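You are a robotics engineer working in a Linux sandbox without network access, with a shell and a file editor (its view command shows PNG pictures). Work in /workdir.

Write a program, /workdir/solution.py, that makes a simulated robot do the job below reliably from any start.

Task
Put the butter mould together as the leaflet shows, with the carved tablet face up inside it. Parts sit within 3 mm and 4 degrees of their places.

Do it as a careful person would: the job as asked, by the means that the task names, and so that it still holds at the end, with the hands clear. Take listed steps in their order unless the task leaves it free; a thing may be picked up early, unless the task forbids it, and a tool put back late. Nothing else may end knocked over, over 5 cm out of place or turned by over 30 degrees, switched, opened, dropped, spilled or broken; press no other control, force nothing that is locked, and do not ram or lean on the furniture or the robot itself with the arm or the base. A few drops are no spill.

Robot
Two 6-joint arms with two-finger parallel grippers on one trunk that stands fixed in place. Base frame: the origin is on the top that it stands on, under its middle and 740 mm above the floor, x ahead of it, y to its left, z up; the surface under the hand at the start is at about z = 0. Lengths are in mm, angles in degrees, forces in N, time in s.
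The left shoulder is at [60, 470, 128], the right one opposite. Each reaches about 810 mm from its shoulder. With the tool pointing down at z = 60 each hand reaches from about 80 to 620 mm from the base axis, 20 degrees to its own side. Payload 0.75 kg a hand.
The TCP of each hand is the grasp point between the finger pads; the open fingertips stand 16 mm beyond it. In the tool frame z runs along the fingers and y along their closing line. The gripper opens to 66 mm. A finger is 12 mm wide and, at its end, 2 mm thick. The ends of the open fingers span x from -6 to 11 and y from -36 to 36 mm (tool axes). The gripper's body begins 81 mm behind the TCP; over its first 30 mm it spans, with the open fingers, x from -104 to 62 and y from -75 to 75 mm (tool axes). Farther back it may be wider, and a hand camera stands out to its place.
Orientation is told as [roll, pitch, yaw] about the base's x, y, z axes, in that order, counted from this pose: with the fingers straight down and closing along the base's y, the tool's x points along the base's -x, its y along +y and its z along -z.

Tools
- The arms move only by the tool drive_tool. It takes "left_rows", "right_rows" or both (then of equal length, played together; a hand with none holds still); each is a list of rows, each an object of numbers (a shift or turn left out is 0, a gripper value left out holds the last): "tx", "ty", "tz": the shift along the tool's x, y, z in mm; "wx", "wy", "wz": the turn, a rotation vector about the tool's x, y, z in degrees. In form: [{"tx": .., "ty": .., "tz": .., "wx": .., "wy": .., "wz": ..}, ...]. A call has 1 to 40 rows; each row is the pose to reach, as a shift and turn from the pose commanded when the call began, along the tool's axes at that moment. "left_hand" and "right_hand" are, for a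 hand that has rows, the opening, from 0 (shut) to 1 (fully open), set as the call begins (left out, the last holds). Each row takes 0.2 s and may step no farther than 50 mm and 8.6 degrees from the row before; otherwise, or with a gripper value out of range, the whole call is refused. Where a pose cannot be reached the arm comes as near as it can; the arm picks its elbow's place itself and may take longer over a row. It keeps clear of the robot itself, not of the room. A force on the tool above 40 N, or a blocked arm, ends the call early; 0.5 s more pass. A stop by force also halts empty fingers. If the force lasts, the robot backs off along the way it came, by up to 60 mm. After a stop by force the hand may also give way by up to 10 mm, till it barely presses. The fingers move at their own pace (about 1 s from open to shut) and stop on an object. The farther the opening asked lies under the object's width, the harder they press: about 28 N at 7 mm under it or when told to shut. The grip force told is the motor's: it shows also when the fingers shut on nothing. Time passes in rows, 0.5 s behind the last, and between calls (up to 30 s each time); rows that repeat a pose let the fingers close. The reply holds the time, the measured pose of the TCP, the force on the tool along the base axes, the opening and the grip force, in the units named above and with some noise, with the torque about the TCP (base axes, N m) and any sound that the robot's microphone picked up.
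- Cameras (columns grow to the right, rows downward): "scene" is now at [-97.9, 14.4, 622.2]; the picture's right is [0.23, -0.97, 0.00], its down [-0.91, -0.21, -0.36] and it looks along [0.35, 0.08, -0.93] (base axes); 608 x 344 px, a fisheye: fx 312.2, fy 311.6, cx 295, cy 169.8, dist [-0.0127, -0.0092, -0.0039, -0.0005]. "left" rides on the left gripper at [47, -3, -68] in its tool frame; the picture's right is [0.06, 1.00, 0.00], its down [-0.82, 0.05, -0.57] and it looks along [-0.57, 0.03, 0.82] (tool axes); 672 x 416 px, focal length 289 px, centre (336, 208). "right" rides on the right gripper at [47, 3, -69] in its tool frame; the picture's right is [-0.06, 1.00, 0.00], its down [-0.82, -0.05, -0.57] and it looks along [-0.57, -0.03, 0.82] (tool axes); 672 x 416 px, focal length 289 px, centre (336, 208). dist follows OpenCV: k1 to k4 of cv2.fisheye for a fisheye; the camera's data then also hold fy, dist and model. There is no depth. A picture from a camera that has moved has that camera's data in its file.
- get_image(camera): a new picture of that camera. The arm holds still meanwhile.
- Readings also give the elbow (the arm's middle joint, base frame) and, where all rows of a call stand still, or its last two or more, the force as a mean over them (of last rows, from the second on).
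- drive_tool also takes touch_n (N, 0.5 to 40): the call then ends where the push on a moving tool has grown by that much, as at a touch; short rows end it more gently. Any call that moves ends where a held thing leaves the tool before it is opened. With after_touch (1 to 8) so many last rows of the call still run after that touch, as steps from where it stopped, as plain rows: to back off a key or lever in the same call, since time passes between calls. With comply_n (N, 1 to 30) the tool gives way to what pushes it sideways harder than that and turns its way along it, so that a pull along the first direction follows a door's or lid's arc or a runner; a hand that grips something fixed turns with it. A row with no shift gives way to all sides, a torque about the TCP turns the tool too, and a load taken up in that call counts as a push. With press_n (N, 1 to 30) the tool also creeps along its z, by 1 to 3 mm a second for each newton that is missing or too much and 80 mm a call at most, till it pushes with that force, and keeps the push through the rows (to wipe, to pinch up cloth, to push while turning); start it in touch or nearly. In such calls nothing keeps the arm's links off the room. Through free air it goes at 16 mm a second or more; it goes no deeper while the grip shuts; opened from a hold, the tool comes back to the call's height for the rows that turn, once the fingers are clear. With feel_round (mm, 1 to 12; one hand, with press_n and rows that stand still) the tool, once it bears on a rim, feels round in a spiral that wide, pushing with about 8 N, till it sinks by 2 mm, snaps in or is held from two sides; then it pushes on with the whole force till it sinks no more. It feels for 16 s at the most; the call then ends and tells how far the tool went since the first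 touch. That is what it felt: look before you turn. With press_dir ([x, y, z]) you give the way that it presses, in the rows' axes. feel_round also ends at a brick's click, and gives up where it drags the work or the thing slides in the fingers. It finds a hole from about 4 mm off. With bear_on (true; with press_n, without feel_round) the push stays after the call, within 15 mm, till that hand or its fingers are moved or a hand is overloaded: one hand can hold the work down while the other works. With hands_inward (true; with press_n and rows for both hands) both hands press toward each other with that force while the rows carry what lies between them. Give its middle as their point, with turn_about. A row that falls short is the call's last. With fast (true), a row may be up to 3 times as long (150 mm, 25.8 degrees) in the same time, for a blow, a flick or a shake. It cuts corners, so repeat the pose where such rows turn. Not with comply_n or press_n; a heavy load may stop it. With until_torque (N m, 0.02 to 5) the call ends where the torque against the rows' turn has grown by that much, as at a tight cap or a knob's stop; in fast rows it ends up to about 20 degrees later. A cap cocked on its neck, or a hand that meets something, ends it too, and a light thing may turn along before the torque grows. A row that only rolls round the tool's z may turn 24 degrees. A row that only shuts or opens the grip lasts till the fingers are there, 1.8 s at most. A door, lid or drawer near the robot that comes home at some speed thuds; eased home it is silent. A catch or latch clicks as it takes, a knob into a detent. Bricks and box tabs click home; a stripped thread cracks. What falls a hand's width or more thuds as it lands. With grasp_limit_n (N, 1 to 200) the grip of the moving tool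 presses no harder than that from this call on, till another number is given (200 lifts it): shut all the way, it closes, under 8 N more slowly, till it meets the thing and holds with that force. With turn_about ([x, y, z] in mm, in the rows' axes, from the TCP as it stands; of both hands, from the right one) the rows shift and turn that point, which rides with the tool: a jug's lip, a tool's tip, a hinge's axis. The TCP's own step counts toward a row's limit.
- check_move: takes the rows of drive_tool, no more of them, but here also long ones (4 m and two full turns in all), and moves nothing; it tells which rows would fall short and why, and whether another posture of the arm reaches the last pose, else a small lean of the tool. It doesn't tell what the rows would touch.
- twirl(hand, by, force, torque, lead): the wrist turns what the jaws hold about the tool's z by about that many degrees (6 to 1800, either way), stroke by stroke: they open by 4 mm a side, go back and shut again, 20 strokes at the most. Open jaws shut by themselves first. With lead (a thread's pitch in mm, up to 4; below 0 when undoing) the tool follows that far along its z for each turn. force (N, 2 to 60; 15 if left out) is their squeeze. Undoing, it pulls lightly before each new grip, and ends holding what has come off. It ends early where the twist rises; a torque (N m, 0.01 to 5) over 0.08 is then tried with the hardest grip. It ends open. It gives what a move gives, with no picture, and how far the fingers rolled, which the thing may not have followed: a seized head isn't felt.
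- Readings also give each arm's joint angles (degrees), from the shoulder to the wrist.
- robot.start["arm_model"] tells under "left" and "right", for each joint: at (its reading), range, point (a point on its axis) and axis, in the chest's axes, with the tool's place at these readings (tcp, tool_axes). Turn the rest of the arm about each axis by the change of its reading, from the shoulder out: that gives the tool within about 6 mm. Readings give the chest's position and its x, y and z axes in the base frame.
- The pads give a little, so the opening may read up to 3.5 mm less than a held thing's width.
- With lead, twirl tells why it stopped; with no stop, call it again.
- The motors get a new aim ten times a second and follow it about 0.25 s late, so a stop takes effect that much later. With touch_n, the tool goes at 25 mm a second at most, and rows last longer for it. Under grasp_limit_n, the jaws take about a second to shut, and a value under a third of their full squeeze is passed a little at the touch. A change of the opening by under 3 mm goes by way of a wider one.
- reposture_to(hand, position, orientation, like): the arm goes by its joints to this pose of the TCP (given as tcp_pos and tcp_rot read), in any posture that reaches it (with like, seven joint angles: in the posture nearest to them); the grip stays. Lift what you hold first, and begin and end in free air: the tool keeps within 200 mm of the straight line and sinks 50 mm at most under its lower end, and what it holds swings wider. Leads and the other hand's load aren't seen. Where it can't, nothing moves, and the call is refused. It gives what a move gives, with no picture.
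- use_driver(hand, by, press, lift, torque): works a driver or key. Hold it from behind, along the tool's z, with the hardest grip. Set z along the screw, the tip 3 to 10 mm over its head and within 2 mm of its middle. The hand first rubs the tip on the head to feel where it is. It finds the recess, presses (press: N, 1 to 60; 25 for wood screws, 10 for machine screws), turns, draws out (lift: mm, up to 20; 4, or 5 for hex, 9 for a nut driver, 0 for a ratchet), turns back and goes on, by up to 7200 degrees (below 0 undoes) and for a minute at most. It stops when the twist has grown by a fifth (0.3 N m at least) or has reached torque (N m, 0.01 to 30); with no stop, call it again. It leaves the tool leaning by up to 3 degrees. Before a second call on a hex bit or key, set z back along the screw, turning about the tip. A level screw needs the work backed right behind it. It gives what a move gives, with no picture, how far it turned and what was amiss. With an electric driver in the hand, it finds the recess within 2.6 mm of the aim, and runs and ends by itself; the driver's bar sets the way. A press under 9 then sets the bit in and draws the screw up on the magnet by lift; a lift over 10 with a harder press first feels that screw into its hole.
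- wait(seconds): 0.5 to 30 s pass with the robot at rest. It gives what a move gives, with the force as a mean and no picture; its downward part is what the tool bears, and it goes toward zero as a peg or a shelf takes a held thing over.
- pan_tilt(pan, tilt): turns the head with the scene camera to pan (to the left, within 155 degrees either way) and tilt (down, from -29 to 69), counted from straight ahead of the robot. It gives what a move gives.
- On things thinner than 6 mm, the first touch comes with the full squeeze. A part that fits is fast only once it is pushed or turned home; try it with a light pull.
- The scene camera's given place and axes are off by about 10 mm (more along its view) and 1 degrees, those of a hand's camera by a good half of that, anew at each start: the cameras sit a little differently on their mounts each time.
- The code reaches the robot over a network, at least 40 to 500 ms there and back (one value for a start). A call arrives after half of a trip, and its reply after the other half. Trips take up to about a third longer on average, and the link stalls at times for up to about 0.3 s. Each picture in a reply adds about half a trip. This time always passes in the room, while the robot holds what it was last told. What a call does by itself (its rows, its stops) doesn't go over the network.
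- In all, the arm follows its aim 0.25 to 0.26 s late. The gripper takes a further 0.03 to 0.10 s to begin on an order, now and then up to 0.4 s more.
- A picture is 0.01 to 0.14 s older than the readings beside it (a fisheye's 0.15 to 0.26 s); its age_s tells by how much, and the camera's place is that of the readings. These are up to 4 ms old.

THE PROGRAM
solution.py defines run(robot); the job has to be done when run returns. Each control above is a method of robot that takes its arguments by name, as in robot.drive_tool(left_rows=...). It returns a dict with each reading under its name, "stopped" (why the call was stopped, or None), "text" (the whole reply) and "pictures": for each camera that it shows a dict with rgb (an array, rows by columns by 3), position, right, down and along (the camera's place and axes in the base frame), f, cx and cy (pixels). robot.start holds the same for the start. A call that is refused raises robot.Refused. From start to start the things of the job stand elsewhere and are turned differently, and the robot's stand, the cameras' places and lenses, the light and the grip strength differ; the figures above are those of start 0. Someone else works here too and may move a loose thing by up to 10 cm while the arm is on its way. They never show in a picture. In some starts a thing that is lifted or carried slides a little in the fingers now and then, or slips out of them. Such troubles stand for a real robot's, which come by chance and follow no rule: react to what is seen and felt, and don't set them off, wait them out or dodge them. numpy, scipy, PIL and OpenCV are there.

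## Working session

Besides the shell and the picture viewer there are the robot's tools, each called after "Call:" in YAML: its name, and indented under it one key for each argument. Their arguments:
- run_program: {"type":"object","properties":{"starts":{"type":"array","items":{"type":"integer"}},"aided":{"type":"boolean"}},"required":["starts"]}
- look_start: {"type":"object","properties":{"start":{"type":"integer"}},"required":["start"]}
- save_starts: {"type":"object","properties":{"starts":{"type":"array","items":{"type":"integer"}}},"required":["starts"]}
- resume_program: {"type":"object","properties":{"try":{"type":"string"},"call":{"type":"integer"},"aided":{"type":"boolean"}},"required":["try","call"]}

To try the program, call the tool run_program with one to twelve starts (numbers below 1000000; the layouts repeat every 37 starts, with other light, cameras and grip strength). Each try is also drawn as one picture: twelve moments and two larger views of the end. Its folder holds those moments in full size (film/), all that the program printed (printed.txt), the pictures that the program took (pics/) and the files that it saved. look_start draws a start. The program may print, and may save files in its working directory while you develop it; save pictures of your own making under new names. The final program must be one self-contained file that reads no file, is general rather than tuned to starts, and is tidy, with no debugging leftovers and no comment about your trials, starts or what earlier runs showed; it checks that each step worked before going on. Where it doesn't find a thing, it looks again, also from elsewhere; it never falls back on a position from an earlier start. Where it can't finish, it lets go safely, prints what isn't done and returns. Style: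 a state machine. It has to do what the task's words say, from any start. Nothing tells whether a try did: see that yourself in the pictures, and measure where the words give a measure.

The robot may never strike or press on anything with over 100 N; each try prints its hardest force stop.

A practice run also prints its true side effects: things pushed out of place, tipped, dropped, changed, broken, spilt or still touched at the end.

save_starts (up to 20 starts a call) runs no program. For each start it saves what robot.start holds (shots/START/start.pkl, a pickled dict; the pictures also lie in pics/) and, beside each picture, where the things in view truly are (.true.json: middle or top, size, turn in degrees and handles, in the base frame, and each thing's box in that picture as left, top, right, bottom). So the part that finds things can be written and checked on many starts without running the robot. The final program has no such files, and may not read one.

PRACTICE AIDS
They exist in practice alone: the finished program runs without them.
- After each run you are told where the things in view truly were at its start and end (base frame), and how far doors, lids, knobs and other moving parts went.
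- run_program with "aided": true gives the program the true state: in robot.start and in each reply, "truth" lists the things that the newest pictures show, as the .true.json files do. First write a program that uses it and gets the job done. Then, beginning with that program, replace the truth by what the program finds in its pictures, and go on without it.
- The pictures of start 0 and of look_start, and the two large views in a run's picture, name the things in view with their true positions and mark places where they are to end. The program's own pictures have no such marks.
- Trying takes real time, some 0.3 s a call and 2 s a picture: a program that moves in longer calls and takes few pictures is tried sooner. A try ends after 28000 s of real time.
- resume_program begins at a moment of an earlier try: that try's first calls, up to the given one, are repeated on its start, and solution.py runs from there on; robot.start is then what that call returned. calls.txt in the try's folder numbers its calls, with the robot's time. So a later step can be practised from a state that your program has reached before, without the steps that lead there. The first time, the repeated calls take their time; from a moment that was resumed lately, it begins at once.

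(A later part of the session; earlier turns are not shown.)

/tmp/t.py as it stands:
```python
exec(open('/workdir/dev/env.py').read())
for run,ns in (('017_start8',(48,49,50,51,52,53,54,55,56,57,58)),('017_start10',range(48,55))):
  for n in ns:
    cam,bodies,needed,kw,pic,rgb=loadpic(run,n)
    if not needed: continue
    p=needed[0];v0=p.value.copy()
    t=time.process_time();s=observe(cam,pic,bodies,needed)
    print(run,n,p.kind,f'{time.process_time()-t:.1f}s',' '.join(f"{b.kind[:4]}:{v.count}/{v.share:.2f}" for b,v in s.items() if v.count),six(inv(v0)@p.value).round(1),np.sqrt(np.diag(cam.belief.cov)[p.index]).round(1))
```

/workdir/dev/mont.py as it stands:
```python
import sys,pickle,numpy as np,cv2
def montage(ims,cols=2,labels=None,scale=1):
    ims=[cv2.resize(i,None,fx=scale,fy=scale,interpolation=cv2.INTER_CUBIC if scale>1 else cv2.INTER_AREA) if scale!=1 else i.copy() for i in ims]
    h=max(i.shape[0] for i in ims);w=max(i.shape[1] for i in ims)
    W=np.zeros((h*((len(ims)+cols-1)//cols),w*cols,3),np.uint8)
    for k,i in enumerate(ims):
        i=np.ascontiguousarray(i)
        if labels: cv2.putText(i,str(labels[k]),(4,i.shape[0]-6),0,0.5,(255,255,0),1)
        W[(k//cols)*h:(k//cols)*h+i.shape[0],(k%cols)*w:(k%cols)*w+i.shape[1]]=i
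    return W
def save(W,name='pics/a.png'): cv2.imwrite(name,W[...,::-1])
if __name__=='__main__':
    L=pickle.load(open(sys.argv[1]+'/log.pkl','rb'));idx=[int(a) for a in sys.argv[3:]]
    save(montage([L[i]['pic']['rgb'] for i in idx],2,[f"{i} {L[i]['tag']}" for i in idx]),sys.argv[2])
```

```bash
cd /workdir; cat dev/src/5_plan.py; cat dev/hook.py dev/x2.py dev/build.sh
```

```text
# ---------------------------------------------------------------- choosing grasps and places

# How a part is held: its width and the opening round it, the height of its top, how deep the
# fingertips go, the turns and shifts that are allowed, and a point that the camera should see.
Grip = namedtuple('Grip', 'width opening top depth turns shifts landmark')
GRIPS = {
    'base': Grip(51, 62, BASE_TOP, 6, (0, 180), (0,), (0, 27)),
    'tablet': Grip(50, 66, 18, 9.5, (0, 180), (0, 12), (48, 18)),
    'side': Grip(14, 40, 64, 28, (0, 180), (0, 12, 22), (60, 64)),
    'end': Grip(10, 36, 56, 28, (0, 180), (0, 7), (30, 0)),
    'clamp': Grip(14, 36, 46, 13, (0, 180), (0, 10, 18), (52, 0)),
    'rammer': Grip(27, 52, 64, 27, (90, 270, 0, 180), (0,), (40, -5)),
}
PITCHES = (0, 8, -8, 16, -16, 25, -25)
# A fallen board is held round one of several points (turn, x, z); one that lies flat, by two of its edges.
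Clasp = namedtuple('Clasp', 'width opening top depth points')
FLAT_GRIPS = {'side': Clasp(64, 66, 14, 11.5, [(0, 0, 32), (0, 25, 32), (0, -25, 32)]),
              'end': Clasp(59, 66, 10, 8, [(90, 0, 14), (0, 22, 28), (0, -22, 28)]),
              'clamp': Clasp(27, 36, 14, 11.5, [(0, 22, 32), (0, -22, 32)])}
ON_END_GRIPS = {'side': Clasp(14, 40, 184, 20, [(0, 0, 32)]),
                'end': Clasp(10, 36, 61, 13, [(0, 0, 14)]),
                'clamp': Clasp(14, 36, 105, 16, [(0, 0, 32)])}
DRAG_OPENING = 12.

# How a part enters its seat. It leans on one corner of its underside, which comes down well inside
# the opening and then slides to one wall and to the other. Given are the heights over the seat at
# which the part first meets anything and at which it meets the rim, and that corner. The approach
# and then the sweep, which is made under a light push, go through points of the form (x, y, height,
# roll, pitch), with x and y counted toward the walls. A part that sticks is wiggled along x and y,
# and it is pushed home a little outward from the mould's middle.
Entry = namedtuple('Entry', 'top rim corner approach sweep wiggle outward')
ENTRIES = {
    'tablet': Entry(FOOT_HEIGHT, FOOT_HEIGHT, (35, 15, 0), [(-4, -3.5, 11, 6, 2.5), (-4, -3.5, 6, 6, 2.5)],
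                    [(-4, 4, 6, 6, 2.5), (4, 3, 6, 6, 2.5), (1, 1, 6, 0, 0)], (4, 4), 0),
    'side': Entry(20, BASE_TOP - SLOT_FLOOR, (92, 7, 0), [(-4, -3, 24, 6, 1.5), (-4, -3, 8, 6, 1.5)],
                  [(-4, 4, 8, 6, 1.5), (4, 1, 8, 6, 1.5), (1, 1, 8, 0, 0)], (3, 4), 1.5),
    'end': Entry(RIM - BASE_TOP, RIM - BASE_TOP, (30.5, 5, 0), [(-1.3, -3, 61, 10, 6), (-1.3, -3, 56, 10, 6)],
                 [(1.4, -3, 56, 10, 6), (1.4, -3, 56, 10, 0), (1, 3.5, 56, 10, 0), (0, 0, 56, 0, 0)], (0, 3.5), 1),
    'clamp': Entry(NOTCH_DEPTH + LEG_HEIGHT, NOTCH_DEPTH, (33, 7, LEG_HEIGHT),
                   [(5, -3, 36, 9, 6), (5, -3, 26, 9, 6), (-1, -3, 26, 9, 6), (-2.5, -3, 22, 9, 0), (0, -3, 12, 9, 0)],
                   [(0, 4.5, 12, 9, 0), (0, 1, 12, 0, 0)], (0, 4), 0),
    'rammer': Entry(PLUG_HEIGHT, PLUG_HEIGHT, (48, 25, 0),
                    [(-2.5, -2.5, 23, 7, 3.5), (-2.5, -2.5, 14.5, 7, 3.5), (2, 2, 14.5, 7, 3.5), (1, 1, 11, 0, 0)],
                    [], (0, 0), 0),
}
ORDER = ('tablet', 'side', 'side', 'end', 'end', 'clamp', 'clamp', 'rammer')
ABOVE = 18.
REACH = (250, 450)
# The cost of setting a part down on the way, so that the other arm can take it on.
HAND_OVER = 10.

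Plan = namedtuple('Plan', 'cost arm part grasp parent seat')


def grip_of(part):
    return {UPRIGHT: GRIPS, ON_END: ON_END_GRIPS}.get(part.lie, FLAT_GRIPS)[part.kind]


def pinch(grip, shift, pitch):
    """The tool's pose for a grip from above, from the middle of the part's footprint."""
    return motion(-shift, 0, grip.top - grip.depth / 2, ry=pitch) @ DOWN @ motion(*[0, 0, grip.depth / 2] - TIP)


def upright_grasps(kind, shifts, camera_x=47.):
    """Tool poses in the part's frame, each with a cost for being awkward or hiding the part."""
    grip, found = GRIPS[kind], []
    for turn, shift, pitch in itertools.product(grip.turns, shifts, PITCHES[:3] if kind == 'base' else PITCHES):
        pad = pinch(grip, shift, pitch)
        reach, height = grip.landmark
        if kind == 'rammer' and turn % 180 == 0:
            reach = 56
        hidden = apply(inv(pad), [-reach, 0, height])[0] - (camera_x - 9)
        if kind == 'end':
            hidden = max(hidden, apply(pad, [camera_x, 0, -68])[0] + reach + 20)
        found.append((motion(rz=turn) @ pad, (pitch / 18) ** 2 + (shift / 22) ** 2 + min(2, max(0, hidden / 7)) ** 2))
    return found


def fallen_pinch(part, grip, point, turn, pitch):
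    """The tool's pose in a fallen board's frame, for a grip from above at a point of it."""
    return inv(part.rest()) @ planar(*apply(part.rest(), point)[:2], turn) @ pinch(grip, 0, pitch)


def grasps(part, arm):
    """The ways to grasp a part as it stands or lies, each with its cost."""
    grip = grip_of(part)
    if not part.fallen():
        return upright_grasps(part.kind, grip.shifts, arm.camera.value[0, 3])
    return [(fallen_pinch(part, grip, (x, 0, z), turn + half, pitch), (pitch / 10) ** 2 + (x / 15) ** 2)
            for (turn, x, z), half, pitch in itertools.product(grip.points, (0, 180), PITCHES[:5])]


def strain(stretch):
    """The cost of working with the arm stretched this far."""
    return (np.maximum(stretch - 520, 0) / 35) ** 2 + np.maximum(stretch - LONGEST_REACH + 4, 0) * 3


def either_way(kind, seat):
    return [seat] if kind == 'side' else [seat, seat @ HALF_TURN]


def inward(seat):
    """Which way along a seat's y the middle of the mould lies; 0 for a seat in the middle."""
    return -np.sign(np.round(seat[:2, 3] @ seat[:2, 1]))


def leading_corners(seat):
    """The corners on which a part may lean. Walls are swept inward, so that the sides don't tip."""
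    return [(x, y) for x in BOTH for y in BOTH if y * inward(seat) >= 0]


def leaning(kind, corner, x, y, height, roll, pitch):
    """A part's pose from its seat, with its leading corner shifted like this and leaning down."""
    sx, sy = corner
    pivot = np.multiply(ENTRIES[kind].corner, [sx, sy, 1])
    return motion(*pivot + [sx * x, sy * y, height], rx=-sy * roll, ry=sx * pitch) @ motion(*-pivot)


def corner_heights(kind, pose):
    """How high the corners of a part's underside are over their places, for its pose from its seat."""
    x, y, z = ENTRIES[kind].corner
    return apply(pose, [(sx * x, sy * y, z) for sx in BOTH for sy in BOTH])[:, 2] - z


def sits(kind, pose, leeway=1.):
    """Whether a part with this pose from its seat is in place."""
    miss = six(pose)
    return corner_heights(kind, pose).max() < min(3 * leeway, .55 * ENTRIES[kind].rim) \
        and norm(miss[:2]) < 3 * leeway and norm(miss[3:]) < (3 if kind == 'side' else 4) * leeway


def hovers(kind, seat):
    """The leaning poses from which a part can be lowered into a seat."""
    start = ENTRIES[kind].approach[0]
    return np.array([raised(seat @ leaning(kind, corner, *start), 6) for corner in leading_corners(seat)])


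def best_plan(scene, arms, parts, parent, seats):
    """The easiest way for one arm to bring one of the parts to one of the seats, or None."""
    options = []
    origin = np.eye(4) if parent is None else parent.pose()
    for arm, part in itertools.product(arms, parts):
        held = part.parent is arm.tool
        holds = [(inv(part.value), 0)] if held else grasps(part, arm)
        for seat in seats:
            upright = raised(origin @ seat, ABOVE if parent is None else ENTRIES[part.kind].rim)
            above = upright if parent is None else origin @ hovers(part.kind, seat)
            for grasp, cost in holds:
                pick = raised(part.pose() @ grasp, grip_of(part).depth + 12)
                stretch = np.array([0 if held else arm.stretch(pick),
                                    max(arm.stretch(above @ grasp).min(), arm.stretch(upright @ grasp))])
                if stretch.max() < LONGEST_REACH:
                    options.append(Plan(cost + strain(stretch) @ [.5, 1], arm, part, grasp, parent, seat))
    best = None
    for plan in sorted(options, key=lambda option: option.cost):
        if best is not None and plan.cost > best.cost:
            break
        cost, spins = plan.cost, []
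        obstacles, boxes = scene.obstacles(without=plan.part), hand_boxes(grip_of(plan.part).opening)
        for place, holder in ((plan.part.pose(), plan.part.parent), (origin @ plan.seat, parent)):
            pose, near = place @ plan.grasp, scene.obstacles(without=plan.part, beside=holder)
            poses = [pose, raised(pose, 25)]
            gap = min(gaps(poses, boxes, near).min(), gaps(poses, HAND_BOXES, obstacles).min())
            spins.append(plan.arm.joints_for(pose)[5])
            cost += (max(0, 25 - gap) / 10) ** 2 + (max(0, abs(spins[-1]) - 145) / 8) ** 2
            if gap < 2 or not plan.arm.reaches(pose):
                cost = np.inf
        cost += abs(spins[1] - spins[0]) / 250
        if cost < (np.inf if best is None else best.cost):
            best = plan._replace(cost=cost)
    return best


def free_places(scene, part, xs, ys, yaws):
    """Poses for a part on the table, and how far each keeps from other things."""
    poses = np.array([planar(*place) @ part.rest() for place in itertools.product(xs, ys, yaws)])
    obstacles = scene.obstacles(without=part)
    return poses, np.concatenate([gaps(batch, part.shape.hulls, obstacles) for batch in np.array_split(poses, 8)])


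def fitting_cost(arms, part, seat, sites):
    """The least cost of bringing a part to a seat, for each site of the base."""
    least = np.full(len(sites), 25.)
    above = [hovers(part.kind, turned).mean(0) for turned in either_way(part.kind, seat)]
    for arm, (grasp, own) in itertools.product(arms, grasps(part, arms[0])):
        own += min(.5 * strain(arm.stretch(raised(part.pose() @ grasp, GRIPS[part.kind].depth + 12))), HAND_OVER)
        for place in above:
            least = np.minimum(least, own + strain(arm.stretch(sites @ (place @ grasp))))
    return least


def base_sites(scene, arms):
    """Poses for the base from best to worst: in reach for all parts, with room round it."""
    base = scene.base
    here = base.pose()
    sites, room = free_places(scene, base, range(130, 381, 12), range(-156, 157, 12), range(-90, 90, 15))
    sites = np.r_[[here], sites[room > 15]]
    room = np.r_[gaps([here], base.shape.hulls, scene.obstacles(without=base)), room[room > 15]]
    headroom = gaps(sites, [block(290, 230, 130, 260)], scene.obstacles(without=base))
    turn = np.degrees(np.arccos(np.clip(abs(sites[:, :2, 0] @ here[:2, 0]), 0, 1)))
    cost = 3 + norm(sites[:, :2, 3] - here[:2, 3], axis=1) / 100 + turn / 60
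    cost[0] = 0
    cost += (np.maximum(40 - room, 0) / 12) ** 2 + (np.maximum(25 - headroom, 0) / 20) ** 2
    for kind, seats in SEATS.items():
        costs = np.array([[fitting_cost(arms, part, seat, sites) for seat in seats] for part in scene.all(kind)])
        cost += np.minimum(np.trace(costs), np.trace(costs[::-1]))
    return sites[np.argsort(cost)]


def shared_places(scene, arms, part):
    """Free poses on the table where both arms reach a part, the easiest first."""
    poses, room = free_places(scene, part, range(-60, 361, 20), range(-120, 121, 20), range(0, 360, 45))
    above = raised(poses @ inv(part.rest()) @ DOWN, grip_of(part).top + ABOVE)
    cost = sum(strain(arm.stretch(above)) for arm in arms) + (np.maximum(70 - room, 0) / 15) ** 2
    cost += (np.maximum(40 - poses[:, 0, 3], 0) / 40) ** 2
    return poses[[i for i in np.argsort(cost) if room[i] > 20]]


def straddle(scene, arm, part, grasp):
    """A way to get the fingers round a flat board that all but fills them, and the room that it leaves.

    The hand leans, so that one finger comes down first and nudges the board straight.
    """
    grip, ways = grip_of(part), []
    for sign in BOTH:
        way = [part.pose() @ grasp @ motion(0, sign * (grip.width / 2 + out), TIP[2] - lift, rx=sign * roll)
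               @ motion(0, -sign * grip.opening / 2, -TIP[2])
               for out, lift, roll in ((5, grip.depth + 6, 10), (5, 2, 10), (-3, 2, 10), (-5, 2, 0), (-5.5, 0, 0))]
        room = gaps(way, hand_boxes(grip.opening), scene.obstacles(without=part)).min()
        ways.append((way, min(room, 30) - 40 * (not all(map(arm.reaches, way)))))
    return max(ways, key=lambda option: option[1])


def best_drag(scene, arms, part):
    """The easiest way for fingertips on top of a flat board to draw it into the open, or None."""
    obstacles, ways, plans = scene.obstacles(without=part), [], []
    for angle, length in itertools.product(range(0, 360, 15), (30, 60, 90, 130)):
        way = np.array([motion(*apply(motion(rz=angle), [u, 0, 0])) @ part.pose() for u in np.linspace(0, length, 7)])
        room = gaps(way, part.shape.hulls, obstacles)
        if room.min() > min(room[0], 4) - 1.5 and room[-1] > room[0] and (abs(way[-1, :2, 3] - [230, 0]) < REACH).all():
            ways.append((length / 40 + (max(0, 50 - room[-1]) / 10) ** 2, way))
    grip, middle = grip_of(part)._replace(depth=0), (0, 0, 28 if part.kind == 'end' else 32)
    for cost, way in sorted(ways, key=lambda option: option[0])[:12]:
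        for arm, turn, pitch in itertools.product(arms, range(0, 360, 45), (0, 16, -16)):
            grasp = fallen_pinch(part, grip, middle, turn, pitch)
            gap = gaps(way @ grasp, hand_boxes(DRAG_OPENING), obstacles).min()
            if gap > 3 and all(arm.reaches(raised(pose @ grasp, 40)) for pose in way[::6]):
                own = (max(0, 25 - gap) / 10) ** 2 + (pitch / 16) ** 2 + strain(arm.stretch(way @ grasp).max())
                plans.append(Plan(cost + own + abs(arm.joints_for(way[0] @ grasp)[5]) / 100, arm, part, grasp, None, way[-1]))
    return min(plans, key=lambda plan: plan.cost, default=None)


def best_offer(scene, arms, part):
    """The easiest way to lift a fallen board, and hold it aslant with its top toward the other arm; or None."""
    poses, room = free_places(scene, part, range(160, 301, 35), range(-100, 101, 50), (0,))
    plans, middle = [], motion(*-part.shape.bounds.mean(0))
    for arm in arms:
        slant = motion(z=175, rx=-45 * arm.outward) @ motion(rz=-90 * arm.outward - heading(part.rest()[:, 2]))
        for i in np.argsort(-np.minimum(room, 60), kind='stable')[:6]:
            offer = poses[i] @ inv(part.rest()) @ slant @ motion(0, 0, 0, *part.lie) @ middle
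            plan = best_plan(scene, [arm], [part], None, [offer])
            if plan is not None and take_over_grasp(arm.partner, part, offer, offer @ plan.grasp) is not None:
                plans.append(plan)
                break
    return min(plans, key=lambda plan: plan.cost, default=None)


def take_over_grasp(arm, part, pose, other_tool):
    """The best grasp on the top edge of a board at a pose that keeps clear of the hand that holds it, or None."""
    reach = part.shape.bounds[1, 0] - 8
    options, other_hand = [], placed_boxes(other_tool, hand_boxes(grip_of(part).width))
    for grasp, cost in upright_grasps(part.kind, [shift for shift in (0, 11, 22, 33, 44, 55) if shift < reach]):
        poses = [pose @ motion(z=back) @ grasp for back in (0, 20, 60)]
        gap = gaps(poses, hand_boxes(GRIPS[part.kind].opening), other_hand).min()
        if gap > 3 and all(map(arm.reaches, poses)):
            options.append((cost + (max(0, 14 - gap) / 3) ** 2, grasp))
    return min(options, key=lambda option: option[0], default=(None, None))[1]


# ======== DEV HOOKS (not part of the final program)
exec(open('/workdir/dev/dbg.py').read())
import os,traceback
cv2.setNumThreads(1)
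DEV=dict(n=0,job=None,clock=0,truth=None,log=open('dev.txt','w'),rec=[],t0=time.time())
os.makedirs('ov',exist_ok=True);os.makedirs('st',exist_ok=True)
def dlog(*a): print(f"[{DEV['clock']:5.0f}]",*a,file=DEV['log'],flush=True)
class Spy:
    def __init__(s,robot): s._r=robot;s.start=robot.start;s.Refused=robot.Refused;s.calls=0
    def __getattr__(s,name):
        def call(**kw):
            s.calls+=1;r=getattr(s._r,name)(**kw)
            DEV['clock']=r.get('clock',DEV['clock']);DEV['call']=s.calls
            if r.get('truth'):DEV['truth']=r['truth']
            if r.get('stopped'):dlog('STOPPED',r['stopped'])
            for w in('sound','heard','thud','click'):
                if w in r.get('text',''):dlog('TEXT',[l for l in r['text'].split('\n') if w in l]);break
            if name=='get_image':DEV['rgb']=r['pictures'][kw['camera']]['rgb']
            return r
        return call
def _logged(f,head):
  def g(camera,picture,bodies,*rest,**kw):
    if head and (camera.fisheye is None and DEV.get('inobs') or kw.get('least')==0): return f(camera,picture,bodies,*rest,**kw)
    needed=() if head else rest[0]
    t=time.process_time();n=DEV['n']=DEV['n']+1;rgb=DEV['rgb']
    B=camera.belief;before={b:inv(camera.pose())@b.pose() for b in bodies}
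    if DEV.get('keep',True):
        pdump((camera,bodies,needed,kw,np.packbits(picture.mask)),f'ov/{n:03d}.pkl');cv2.imwrite(f'ov/{n:03d}.png',rgb[...,::-1])
    DEV['inobs']=not head;s=f(camera,picture,bodies,*rest,**kw);DEV['inobs']=False
    txt=' '.join(f"{'*'*(b in needed)}{b.kind[:4] if ' ' not in b.kind else b.kind[0]+'h'}:{v.count}/{v.share:.2f}" for b,v in s.items() if v.count)
    mv=[six(inv(before[b])@inv(camera.pose())@b.pose()).round(1) for b in needed]
    dlog(f'  {"HEAD" if head else "pic"} {n} call {DEV["call"]} ({time.process_time()-t:.1f}s)',txt,*mv)
    cv2.imwrite(f'ov/{n:03d}.jpg',draw(camera,picture,bodies,rgb,text=f"{n} {DEV.get('state')} "+txt)[...,::-1],[1,92])
    return s
  return g
observe=_logged(observe,False);match=_logged(match,True)
_read=Arm.read
def read(self,reply):
    _read(self,reply);self.force=np.array(reply[self.side+'_ft_force'])
Arm.read=read
_play=Arm.play
def play(self,commands,opening=None,push=None):
    q0=self.linkage.joints
    try:_play(self,commands,opening,push)
    finally:
        DEV['rec'].append(dict(side=self.side,state=DEV.get('state'),q0=q0,cmd=np.array(commands),aim=self.aim,q=self.linkage.joints,trend=self.trend.copy(),bias=self.bias.copy(),force=self.force,held=self.held and self.held.kind,width=self.opening,clock=DEV['clock']))
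        j=DEV['job']
        if DEV.get('state') in('aim','enter','seat','lift_out') and self.held: dlog(f'    n{len(commands)} P{push} miss',j.miss().round(1),'F',self.force.round(),'dq',(self.aim-self.linkage.joints).round(2),'w',self.opening)
Arm.play=play
def _wrap(name):
    f=getattr(Job,name)
    def g(self,*a):
        DEV['state']=name;p=self.plan
        if name!='recover':pdump(self,f'st/{DEV["call"]}_{name}.pkl')
        dlog(name.upper(),f'call {DEV["call"]}',*([p.arm.side,p.part.kind,'w',p.arm.opening] if p and name not in('choose','survey','search','finish') else []),*([repr(a[1])] if name=='recover' else []))
        if name=='recover':print(f"{DEV['clock']:.0f}s",a[0].name,p and p.part.kind,str(a[1])[:70])
        if name=='lift_out':print(f"{DEV['clock']:.0f}s",'lift out',p.part.kind)
        r=f(self,*a);p=self.plan
        if name in('choose','inspect') and p: dlog(f'  plan {p.arm.side} {p.part.kind} cost {p.cost:.1f} grasp',six(p.grasp@DOWN).round(),'at',p.part.pose()[:3,3].round(),'seat',six(p.seat).round())
        if name=='seat': dlog('  RESULT',p.part.kind,r.name,'looks',DEV['touch'],'true',tmiss(self),self.miss().round(1),'hand',six(p.part.value@p.grasp).round(1))
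        if name=='aim': DEV['touch']=0;dlog('  AIMED',p.part.kind,self.corner,tmiss(self))
        if name=='carry' and p: dlog('  in hand',six(p.part.value@p.grasp).round(1),'errors',p.arm.linkage.errors.value.round(1))
        if name=='prepare': dlog('  mounts',*[a.camera.value[:3,3].round(1) for a in self.arms])
        return r
    setattr(Job,name,g)
for _n in [s.name.lower() for s in State if hasattr(Job,s.name.lower())]+['recover']:_wrap(_n)
def tmiss(job):
    part=job.plan.part;tr=DEV['truth'] or []
    b=[t for t in tr if t['name']=='butter mould base'];c=[t for t in tr if NAMES[t['name']]==part.kind]
    if not b or not c:return None
    t=min(c,key=lambda t:norm(np.subtract(t['centre'],part.pose()[:3,3])))
    T=truth_pose(b[0]);T=T if T[:3,0]@job.scene.base.pose()[:3,0]>0 else T@HALF_TURN
    h=dict(tablet=9,side=32,end=28,clamp=23,rammer=32,base=0)[part.kind];F=T@job.plan.seat
    tr=apply(inv(F),t['centre'])-[0,0,h];be=apply(inv(job.scene.base.pose()@job.plan.seat)@part.pose(),[0,0,h])-[0,0,h]
    return f"{tr.round(1)} tilt {t['tilt']} err {(be-tr).round(1)}"
_view=Job.view
def view(self,enough):
    _view(self,enough);p=self.plan
    if DEV['state']=='check' and p.parent is not None: dlog('  SEATED',p.part.kind,six(inv(p.seat)@p.part.value).round(1),'true',tmiss(self),'others',np.round([distance(s,o.value) for o,s in self.placed.items()],1))
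Job.view=view
_touch=Job.look_in_touch
def touch(self):
    _touch(self);DEV['touch']=DEV.get('touch',0)+1;dlog('   touch',self.miss().round(1),self.heights().round(1),'true',tmiss(self))
Job.look_in_touch=touch
def run(robot):
    try:
        if 'RESUME' in globals():
            RESUME=globals()['RESUME']
            if isinstance(RESUME,dict):RESUME=RESUME[min(RESUME,key=lambda t:abs(t-robot.start['clock']))]
            spy=Spy(robot);f=RESUME.split('/')[-1][:-4].split('_',1);spy.calls=DEV['call']=int(f[0])
            job=DEV['job']=pload('/workdir/runs/'+RESUME,spy)
            if 'experiment' in globals(): experiment(job)
            else: job.run(State[f[1].upper()])
        else: job=DEV['job']=Job(Spy(robot));job.run()
    except Exception: dlog(traceback.format_exc());print(traceback.format_exc()[-600:])
    pickle.dump(DEV['rec'],open('rec.pkl','wb'));print(f"cpu {time.process_time():.0f} real {time.time()-DEV['t0']:.0f}")

_place=Scene.place
def place(self,camera,picture,thing,guesses):
    r=_place(self,camera,picture,thing,guesses)
    if thing in self.met: dlog('  PLACE',thing.kind,len(guesses),r,six(thing.footprint()).round(),thing.lie,thing.parent and thing.parent.kind)
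    return r
Scene.place=place
_take=Arm.take
def take(self,part,grasp,width):
    e=six(inv(part.pose()@grasp)@self.pose()).round(1)
    try:_take(self,part,grasp,width)
    finally:dlog('  TAKE',self.side,part.kind,'miss',e,'w',self.opening,'F',self.force.round())
Arm.take=take

# dev only: lets go of boards on the way, to practise what follows a slip
import random as _random
_rng=_random.Random(int(time.time()*1e6)+os.getpid());DEV['drops']=set(_rng.sample(DROP_STEPS if 'DROP_STEPS' in globals() else range(1,7),2))
_travel=Arm.travel
def travel(self,goal,margin=CLEARANCE,opening=None):
    j=DEV['job']
    if DEV.get('state')=='carry' and self.held is not None and len(j.placed) in DEV['drops'] and self.held.kind in BOARDS:
        DEV['drops'].discard(len(j.placed));poses=self.route(goal,28.,margin);k=_rng.randrange(1,max(2,len(poses)))
        self.follow(poses[:k]);part=self.held;at=part.pose()[:3,3].round()
        self.play([inverse(inv(self.shoulder)@self.command)]*3,self.held_width+8);self.set_fingers(0)
        DEV['dropped']=(part.kind,at);dlog('DROP',part.kind,k,len(poses),at)
        self.follow(poses[k-1:k])
    _travel(self,goal,margin,opening)
Arm.travel=travel
_survey=Scene.survey
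def survey(self):
    _survey(self)
    if DEV.get('dropped'):
        kind,at=DEV.pop('dropped');c=[t for t in DEV['truth'] or [] if NAMES[t['name']]==kind]
        s=f"DROPPED {kind} from {at[2]:.0f}: "+' / '.join(f"{t['centre']} tilt {t['tilt']} z {t['foot_top_z']}" for t in sorted(c,key=lambda t:-t['tilt'])[:1])+f" lost {len(self.lost)}"
        dlog(s);print(f"{DEV['clock']:.0f}s",s.replace('.0',''))
Scene.survey=survey
#!/bin/bash
cd /workdir; cat dev/src/[1-9]_*.py > dev/clean.py
if [ "$1" = clean ]; then cp dev/clean.py solution.py; else cat dev/clean.py dev/hook.py $1 > solution.py; fi
python3 -m py_compile solution.py && wc -l solution.py
```

```bash
cd /workdir; ls -t dev | head -20; ls runs | tail -30; cat dev/env.py; for f in $(ls -t dev/*.py | head -4); do echo "== $f"; wc -l $f; done; cat dev/ed.py
```

```text
t.py
src
src_030
clean.py
x2.py
dry.py
dbg.py
hook.py
src_029
x1.py
t_survey.py
ends.py
ev.py
src_025
solution_025.py
src_022
x4.py
src_020
sum.py
src_019
025_start82
025_start83
025_start84
025_start85
026_start86
026_start87
026_start88
026_start89
026_start90
026_start91
026_start92
026_start93
026_start94
026_start95
026_start96
026_start97
028_start87
029_start90
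030_start100
030_start101
030_start102
030_start103
030_start104
030_start105
030_start106
030_start107
030_start93
030_start94
030_start98
030_start99
import glob as _g
for _f in sorted(_g.glob('/workdir/dev/src/[1-9]_*.py')): exec(open(_f).read())
exec(open('/workdir/dev/dbg.py').read())
def gam(rgb,g=.6): return (255*(rgb/255.)**g).astype(np.uint8)
def loadpic(run,n):
    d=glob.glob(f'/workdir/runs/{run}')[0]
    cam,bodies,needed,kw,m=pload(f'{d}/ov/{n:03d}.pkl');rgb=cv2.imread(f'{d}/ov/{n:03d}.png')[...,::-1].copy()
    mask=np.unpackbits(m)[:rgb.shape[0]*rgb.shape[1]].reshape(rgb.shape[:2])>0
    return cam,bodies,needed,kw,Picture(rgb,mask),rgb
== dev/t.py
15 dev/t.py
== dev/clean.py
2115 dev/clean.py
== dev/x2.py
23 dev/x2.py
== dev/dry.py
81 dev/dry.py
def sub(p,a,b,new):
    s=open(p).read();assert s.count(a)>=1,a;i=s.index(a);j=s.index(b,i) if b else i+len(a);open(p,'w').write(s[:i]+new+s[j:])
G,B,S,A,P,J=[f'/workdir/dev/src/{n}.py' for n in('1_geometry','2_belief','3_survey','4_arm','5_plan','6_job')];H='/workdir/dev/hook.py'
```

```bash
cd /workdir; cat dev/t.py; echo ------; cat dev/dbg.py; echo -----; cat dev/dry.py; grep -h "DROPPED" runs/030_*/dev.txt | cut -c1-120
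```

```text
exec(open('/workdir/dev/env.py').read())
def fitted(run,n):
    cam,bodies,needed,kw,pic,rgb=loadpic(run,n)
    rest=[b for b in bodies if b not in needed];observe(cam,pic,rest,());return cam,rest,pic,rgb,needed[0]
ims=[]
for run,ns in(('030_start103',(52,53,51)),('030_start103',(52,51,53))):
    V=[fitted(run,n) for n in ns];ref=lambda v:[x for x in v[1] if x.kind=='end holder'][0].pose()
    cam,rest,pic,rgb,part=V[-1]
    t=time.time();R=Relief(cam,[(ref(V[-1])@inv(ref(v))@v[0].pose(),v[2]) for v in V]);t1=time.time()
    T=R.locate(part.shape.blocks[0],join_boxes([placed_boxes(b.pose(),b.shape.hulls) for b in rest]+FIXTURES));print(t1-t,time.time()-t1,apply(T,[0,0,28]),T[2,:3])
    part.attach(None,T,(3,3,3,4,4,4));a=draw(cam,pic,[part],rgb)
    print(match(cam,pic,rest+[part],[part],[part],spacing=2,least=0),apply(part.pose(),[0,0,28]))
    c=rgb//3;px=cam.project(R.points).astype(int);c[px[:,1],px[:,0]]=cv2.applyColorMap(np.clip((R.points[:,2:]+10)*2.5,0,255).astype(np.uint8),cv2.COLORMAP_TURBO)[:,0,::-1]
    ims+=[a,c]
save(montage(ims,2))
------
import sys,pickle,json,time,glob
sys.path.insert(0,'/workdir/dev')
from mont import montage,save
np.set_printoptions(linewidth=200,suppress=True,precision=2)
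def draw(camera,picture,bodies,rgb,scale=1,spacing=3.5,text=None):
    im=cv2.resize(rgb,None,fx=scale,fy=scale,interpolation=cv2.INTER_CUBIC) if scale!=1 else rgb.copy()
    if bodies:
        s=body_samples(camera,picture,bodies,bodies,spacing)
        for (u,v),k,o in zip(s.pixel,s.kind,s.owner): cv2.circle(im,(int(round((u*scale-.5)*16)),int(round((v*scale-.5)*16))),7,(255,0,255) if k else [(0,255,255),(0,80,255),(0,255,0)][o%3],-1,cv2.LINE_AA,4)
    e=cv2.resize(picture.mask.astype(np.uint8),None,fx=scale,fy=scale,interpolation=cv2.INTER_NEAREST);im[(e-cv2.erode(e,np.ones((3,3))))>0]=(255,255,0)
    if text: cv2.putText(im,text,(4,im.shape[0]-22),0,0.45,(255,255,255),1)
    return im
NAMES={'butter mould base':'base','carved tablet':'tablet','grooved side':'side','end board':'end','wooden clamp':'clamp','butter rammer':'rammer','side holder':'side holder','end holder':'end holder','leaflet':'leaflet'}
def truth_pose(t): return motion(t['centre'][0],t['centre'][1],t['foot_top_z'][0],rz=t['yaw']+(90 if t['name'] in('wooden clamp','leaflet') else 0))
def truth_err(kind,pose,tr):
    c=[truth_pose(t) for t in tr if NAMES[t['name']]==kind]
    if not c: return np.full(4,np.nan)
    if kind=='leaflet':c=[T@motion(x=-96) for T in c]
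    T=min(c,key=lambda T:norm(T[:3,3]-pose[:3,3]));return np.r_[pose[:3,3]-T[:3,3],(heading(pose[:,0])-heading(T[:,0])+90)%180-90]
import io
def pdump(obj,path):
    G=globals()
    class P(pickle.Pickler):
        def persistent_id(s,o):
            if isinstance(o,type) and G.get(o.__name__) is o and o.__module__==G['Belief'].__module__: return 'c:'+o.__name__
            if isinstance(o,G['Shape']): return 's:'+[k for k,v in G['SHAPES'].items() if v is o][0]
            if type(o).__name__=='Spy': return 'robot'
            if type(o).__name__=='Picture': return 'none'
    with open(path,'wb') as f:P(f).dump(obj)
def pload(path,robot=None):
    G=globals()
    class U(pickle.Unpickler):
        def persistent_load(s,i): return robot if i=='robot' else None if i=='none' else G[i[2:]] if i[0]=='c' else G['SHAPES'][i[2:]]
    return U(open(path,'rb')).load()
_pload=pload
def pload(path,robot=None):
    j=_pload(path,robot)
    if hasattr(j,'scene'):
        for b in j.scene.things: b.__dict__.setdefault('lie',(0,0))
        j.scene.__dict__.setdefault('met',set(j.scene.things))
        j.arms[0].partner,j.arms[1].partner=j.arms[::-1]
    return j
-----
# kinematic dry run of the state machine: python3 dev/dry.py FROM TO [moves]
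exec(open('/workdir/dev/env.py').read())
cv2.setNumThreads(1)
import traceback
np.set_printoptions(precision=0)
class R:
    class Refused(Exception):pass
LOG=[];J=[None]
def play(self,commands,opening=None,push=None):
    j=J[0]
    if opening is not None: self.opening=(grip_of(j.plan.part) if j.state!='take_over' else GRIPS[j.plan.part.kind]).width-1 if opening==0 else opening
    for q in commands:
        if ((q<JOINT_RANGE[0]-4)|(q>JOINT_RANGE[1]+4)).any(): LOG.append(f'JOINT {j.state} {q}');break
    self.linkage.joints=self.aim
    if push is not None and self.held is not None and 1:
        h=j.miss()[2]
        if j.state!='enter': self.linkage.joints=self.joints_for(raised(self.pose(),-h))
    self.command=self.reading=self.shoulder@forward(self.linkage.joints)[0]
Arm.play=play;Arm.anchor=lambda s:None
_follow=Arm.follow
def follow(self,poses,**kw):
    j=J[0]
    ob=j.scene.obstacles(without=j.plan and j.plan.part)
    g=gaps(poses,hand_boxes(self.opening),ob).min()
    g2=gaps(poses,hand_boxes(self.opening),placed_boxes(self.partner.pose(),hand_boxes(self.partner.opening))).min()
    if g2<5:LOG.append(f'HANDS {j.state} {g2:.0f}')
    if g<-1:LOG.append(f'TOUCH {j.state} {j.plan.part.kind} {g:.0f}')
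    if j.state in('enter','seat') and max(self.stretch(p) for p in poses)>LONGEST_REACH-.01:LOG.append(f'FAR {j.state} {j.plan.part.kind}')
    _follow(self,poses,**kw)
Arm.follow=lambda s,poses,shake=False,opening=None,push=None:follow(s,poses,shake=shake,opening=opening,push=push)
def look(self,*needed):
    for t in needed:
        n=self.would_see(self.pose(),t)
        if n<25: raise Missing(f'the {t.kind} shows only {n}')
        if n<45:LOG.append(f'few {J[0].state} {t.kind} {n}')
        t.grooves=1
Arm.look=look;Scene.place=lambda *a:True;Scene.survey=lambda s:None
def one(seed,moves,drops=0):
    rng=np.random.default_rng(seed)
    j=J[0]=pload(sorted(glob.glob('/workdir/runs/020_start27/st/*_choose.pkl'),key=lambda p:int(p.split('/')[-1].split('_')[0]))[0],R())
    LOG.clear()
    for a in j.arms:a.picture=Picture(np.zeros((416,672,3),np.uint8));a.aim=a.linkage.joints
    tr=json.load(open(f'/workdir/shots/{seed%37}/pics/000_scene.true.json'))['things'];used=set()
    for t in tr:
        k=NAMES[t['name']];T=truth_pose(t);T[2,3]=0
        if k=='leaflet':
            T=T if T[0,0]>0 else T@HALF_TURN;j.scene.leaflet.value=T@motion(x=-96)
        elif k not in('side','end'):
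            b=[b for b in j.scene.all(k) if b not in used][0];used.add(b);b.value=T
    assert len(used)==7
    for k,(kind,seats) in RACKS.items():
        for b,s in zip(j.scene.all(kind),seats):b.value=s@(HALF_TURN if rng.random()<.5 else np.eye(4))
    when=set(rng.integers(0,9,moves).tolist());fall=set(rng.integers(1,7,drops).tolist());state=State.CHOOSE;costs=[];n=0
    while state is not State.DONE:
        j.state=state.name.lower()
        if state is State.INSPECT:
            n+=1
            if n-1 in when:
                b=j.plan.part
                while b.parent is not None:b=b.parent
                for _ in range(100):
                    a=rng.uniform(0,360);T=motion(*rng.uniform(40,100)*np.array([np.cos(a),np.sin(a)]))@b.value@motion(rz=rng.uniform(-20,20))
                    if gaps([T],b.shape.hulls,j.scene.obstacles(beside=b))[0]>8 and T[0,3]>-40:
                        b.value=T;LOG.append(f'moved {b.kind}');state=State.CHOOSE;break
                if state is State.CHOOSE:continue
        if state is State.CARRY and len(j.placed) in fall:
            fall.discard(len(j.placed));b=j.plan.part;u=rng.random();c=u*b.pose()[:2,3]+(1-u)*j.scene.base.pose()[:2,3];b.lie=[*FLAT,*FLAT,ON_END][rng.integers(4+(b.kind!='side'))]
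            for _ in range(300):
                T=planar(*c+rng.normal(0,30+_/3,2),rng.uniform(0,360))@b.rest()
                if gaps([T],b.shape.hulls,j.scene.obstacles(without=b))[0]>3:break
            j.plan.arm.held=None;j.plan.arm.opening=0;b.attach(None,T,(1,1,.2,.1,.1,1));LOG.append(f'DROP {b.kind} {b.lie} {six(b.footprint())[[0,1,5]].round()} gap {gaps([T],b.shape.hulls,j.scene.obstacles(without=b))[0]:.0f}');state=State.RETREAT;continue
        if state is State.DRAG:costs.append(f'D{j.plan.cost:.0f}')
        if state is State.GRASP:costs.append(f"{j.plan.part.kind[0]}{'T'*(j.plan.parent is None)}{j.plan.cost:.0f}")
        try: state=getattr(j,j.state)()
        except Trouble as t: LOG.append(f'TROUBLE {j.state} {t}');state=j.recover(state,t)
        if state is State.FINISH:break
    print(seed,'OK' if not j.left_to_do() else 'FAIL',' '.join(costs),'|','; '.join(f'{k}'+(f' x{v}' if v>1 else '') for k,v in Counter(LOG).items())[:400],flush=True)
if __name__=='__main__':
  for s in range(int(sys.argv[1]),int(sys.argv[2])):
    try:one(s,*map(int,(sys.argv+['0','0'])[3:5]))
    except Exception:print(s,traceback.format_exc()[-700:])
[  198] DROPPED side from 110: [276.0, 43.0, 7.0] tilt 90 z [0.0, 14.0] lost 0
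[  471] DROPPED end from 115: [239.0, 331.0, 21.0] tilt 90 z [16.0, 26.0] lost 0
[  196] DROPPED side from 92: [125.0, -15.0, 51.0] tilt 0 z [19.0, 83.0] lost 1
[  223] DROPPED side from 89: [249.0, 24.0, 51.0] tilt 0 z [19.0, 83.0] lost 0
[  531] DROPPED clamp from 49: [149.0, -36.0, 23.0] tilt 0 z [0.0, 46.0] lost 0
[  141] DROPPED side from 70: [182.0, 286.0, 43.0] tilt 3 z [6.0, 80.0] lost 0
[  418] DROPPED end from 115: [307.0, 238.0, 15.0] tilt 66 z [-1.0, 31.0] lost 0
[  243] DROPPED side from 70: [269.0, 147.0, 7.0] tilt 90 z [0.0, 14.0] lost 0
[  583] DROPPED end from 112: [332.0, 188.0, 28.0] tilt 180 z [0.0, 56.0] lost 0
[  378] DROPPED end from 95: [333.0, 316.0, 34.0] tilt 0 z [6.0, 62.0] lost 0
[  492] DROPPED clamp from 115: [424.0, -146.0, 23.0] tilt 0 z [0.0, 46.0] lost 0
[  390] DROPPED end from 116: [257.0, 233.0, 15.0] tilt 109 z [-1.0, 30.0] lost 0
[  174] DROPPED side from 111: [210.0, 134.0, 7.0] tilt 90 z [0.0, 14.0] lost 0
[  462] DROPPED end from 117: [254.0, 167.0, 5.0] tilt 90 z [0.0, 10.0] lost 0
[  230] DROPPED side from 72: [238.0, 149.0, 54.0] tilt 5 z [14.0, 93.0] lost 1
[  186] DROPPED side from 109: [293.0, 160.0, 32.0] tilt 0 z [0.0, 64.0] lost 0
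[  435] DROPPED end from 114: [351.0, 483.0, 44.0] tilt 0 z [16.0, 72.0] lost 1
[  376] DROPPED end from 115: [169.0, 53.0, 55.0] tilt 0 z [27.0, 83.0] lost 0
[  637] DROPPED clamp from 138: [393.0, -249.0, 7.0] tilt 90 z [0.0, 14.0] lost 1
[  315] DROPPED end from 73: [493.0, 172.0, 15.0] tilt 110 z [-1.0, 30.0] lost 1
```

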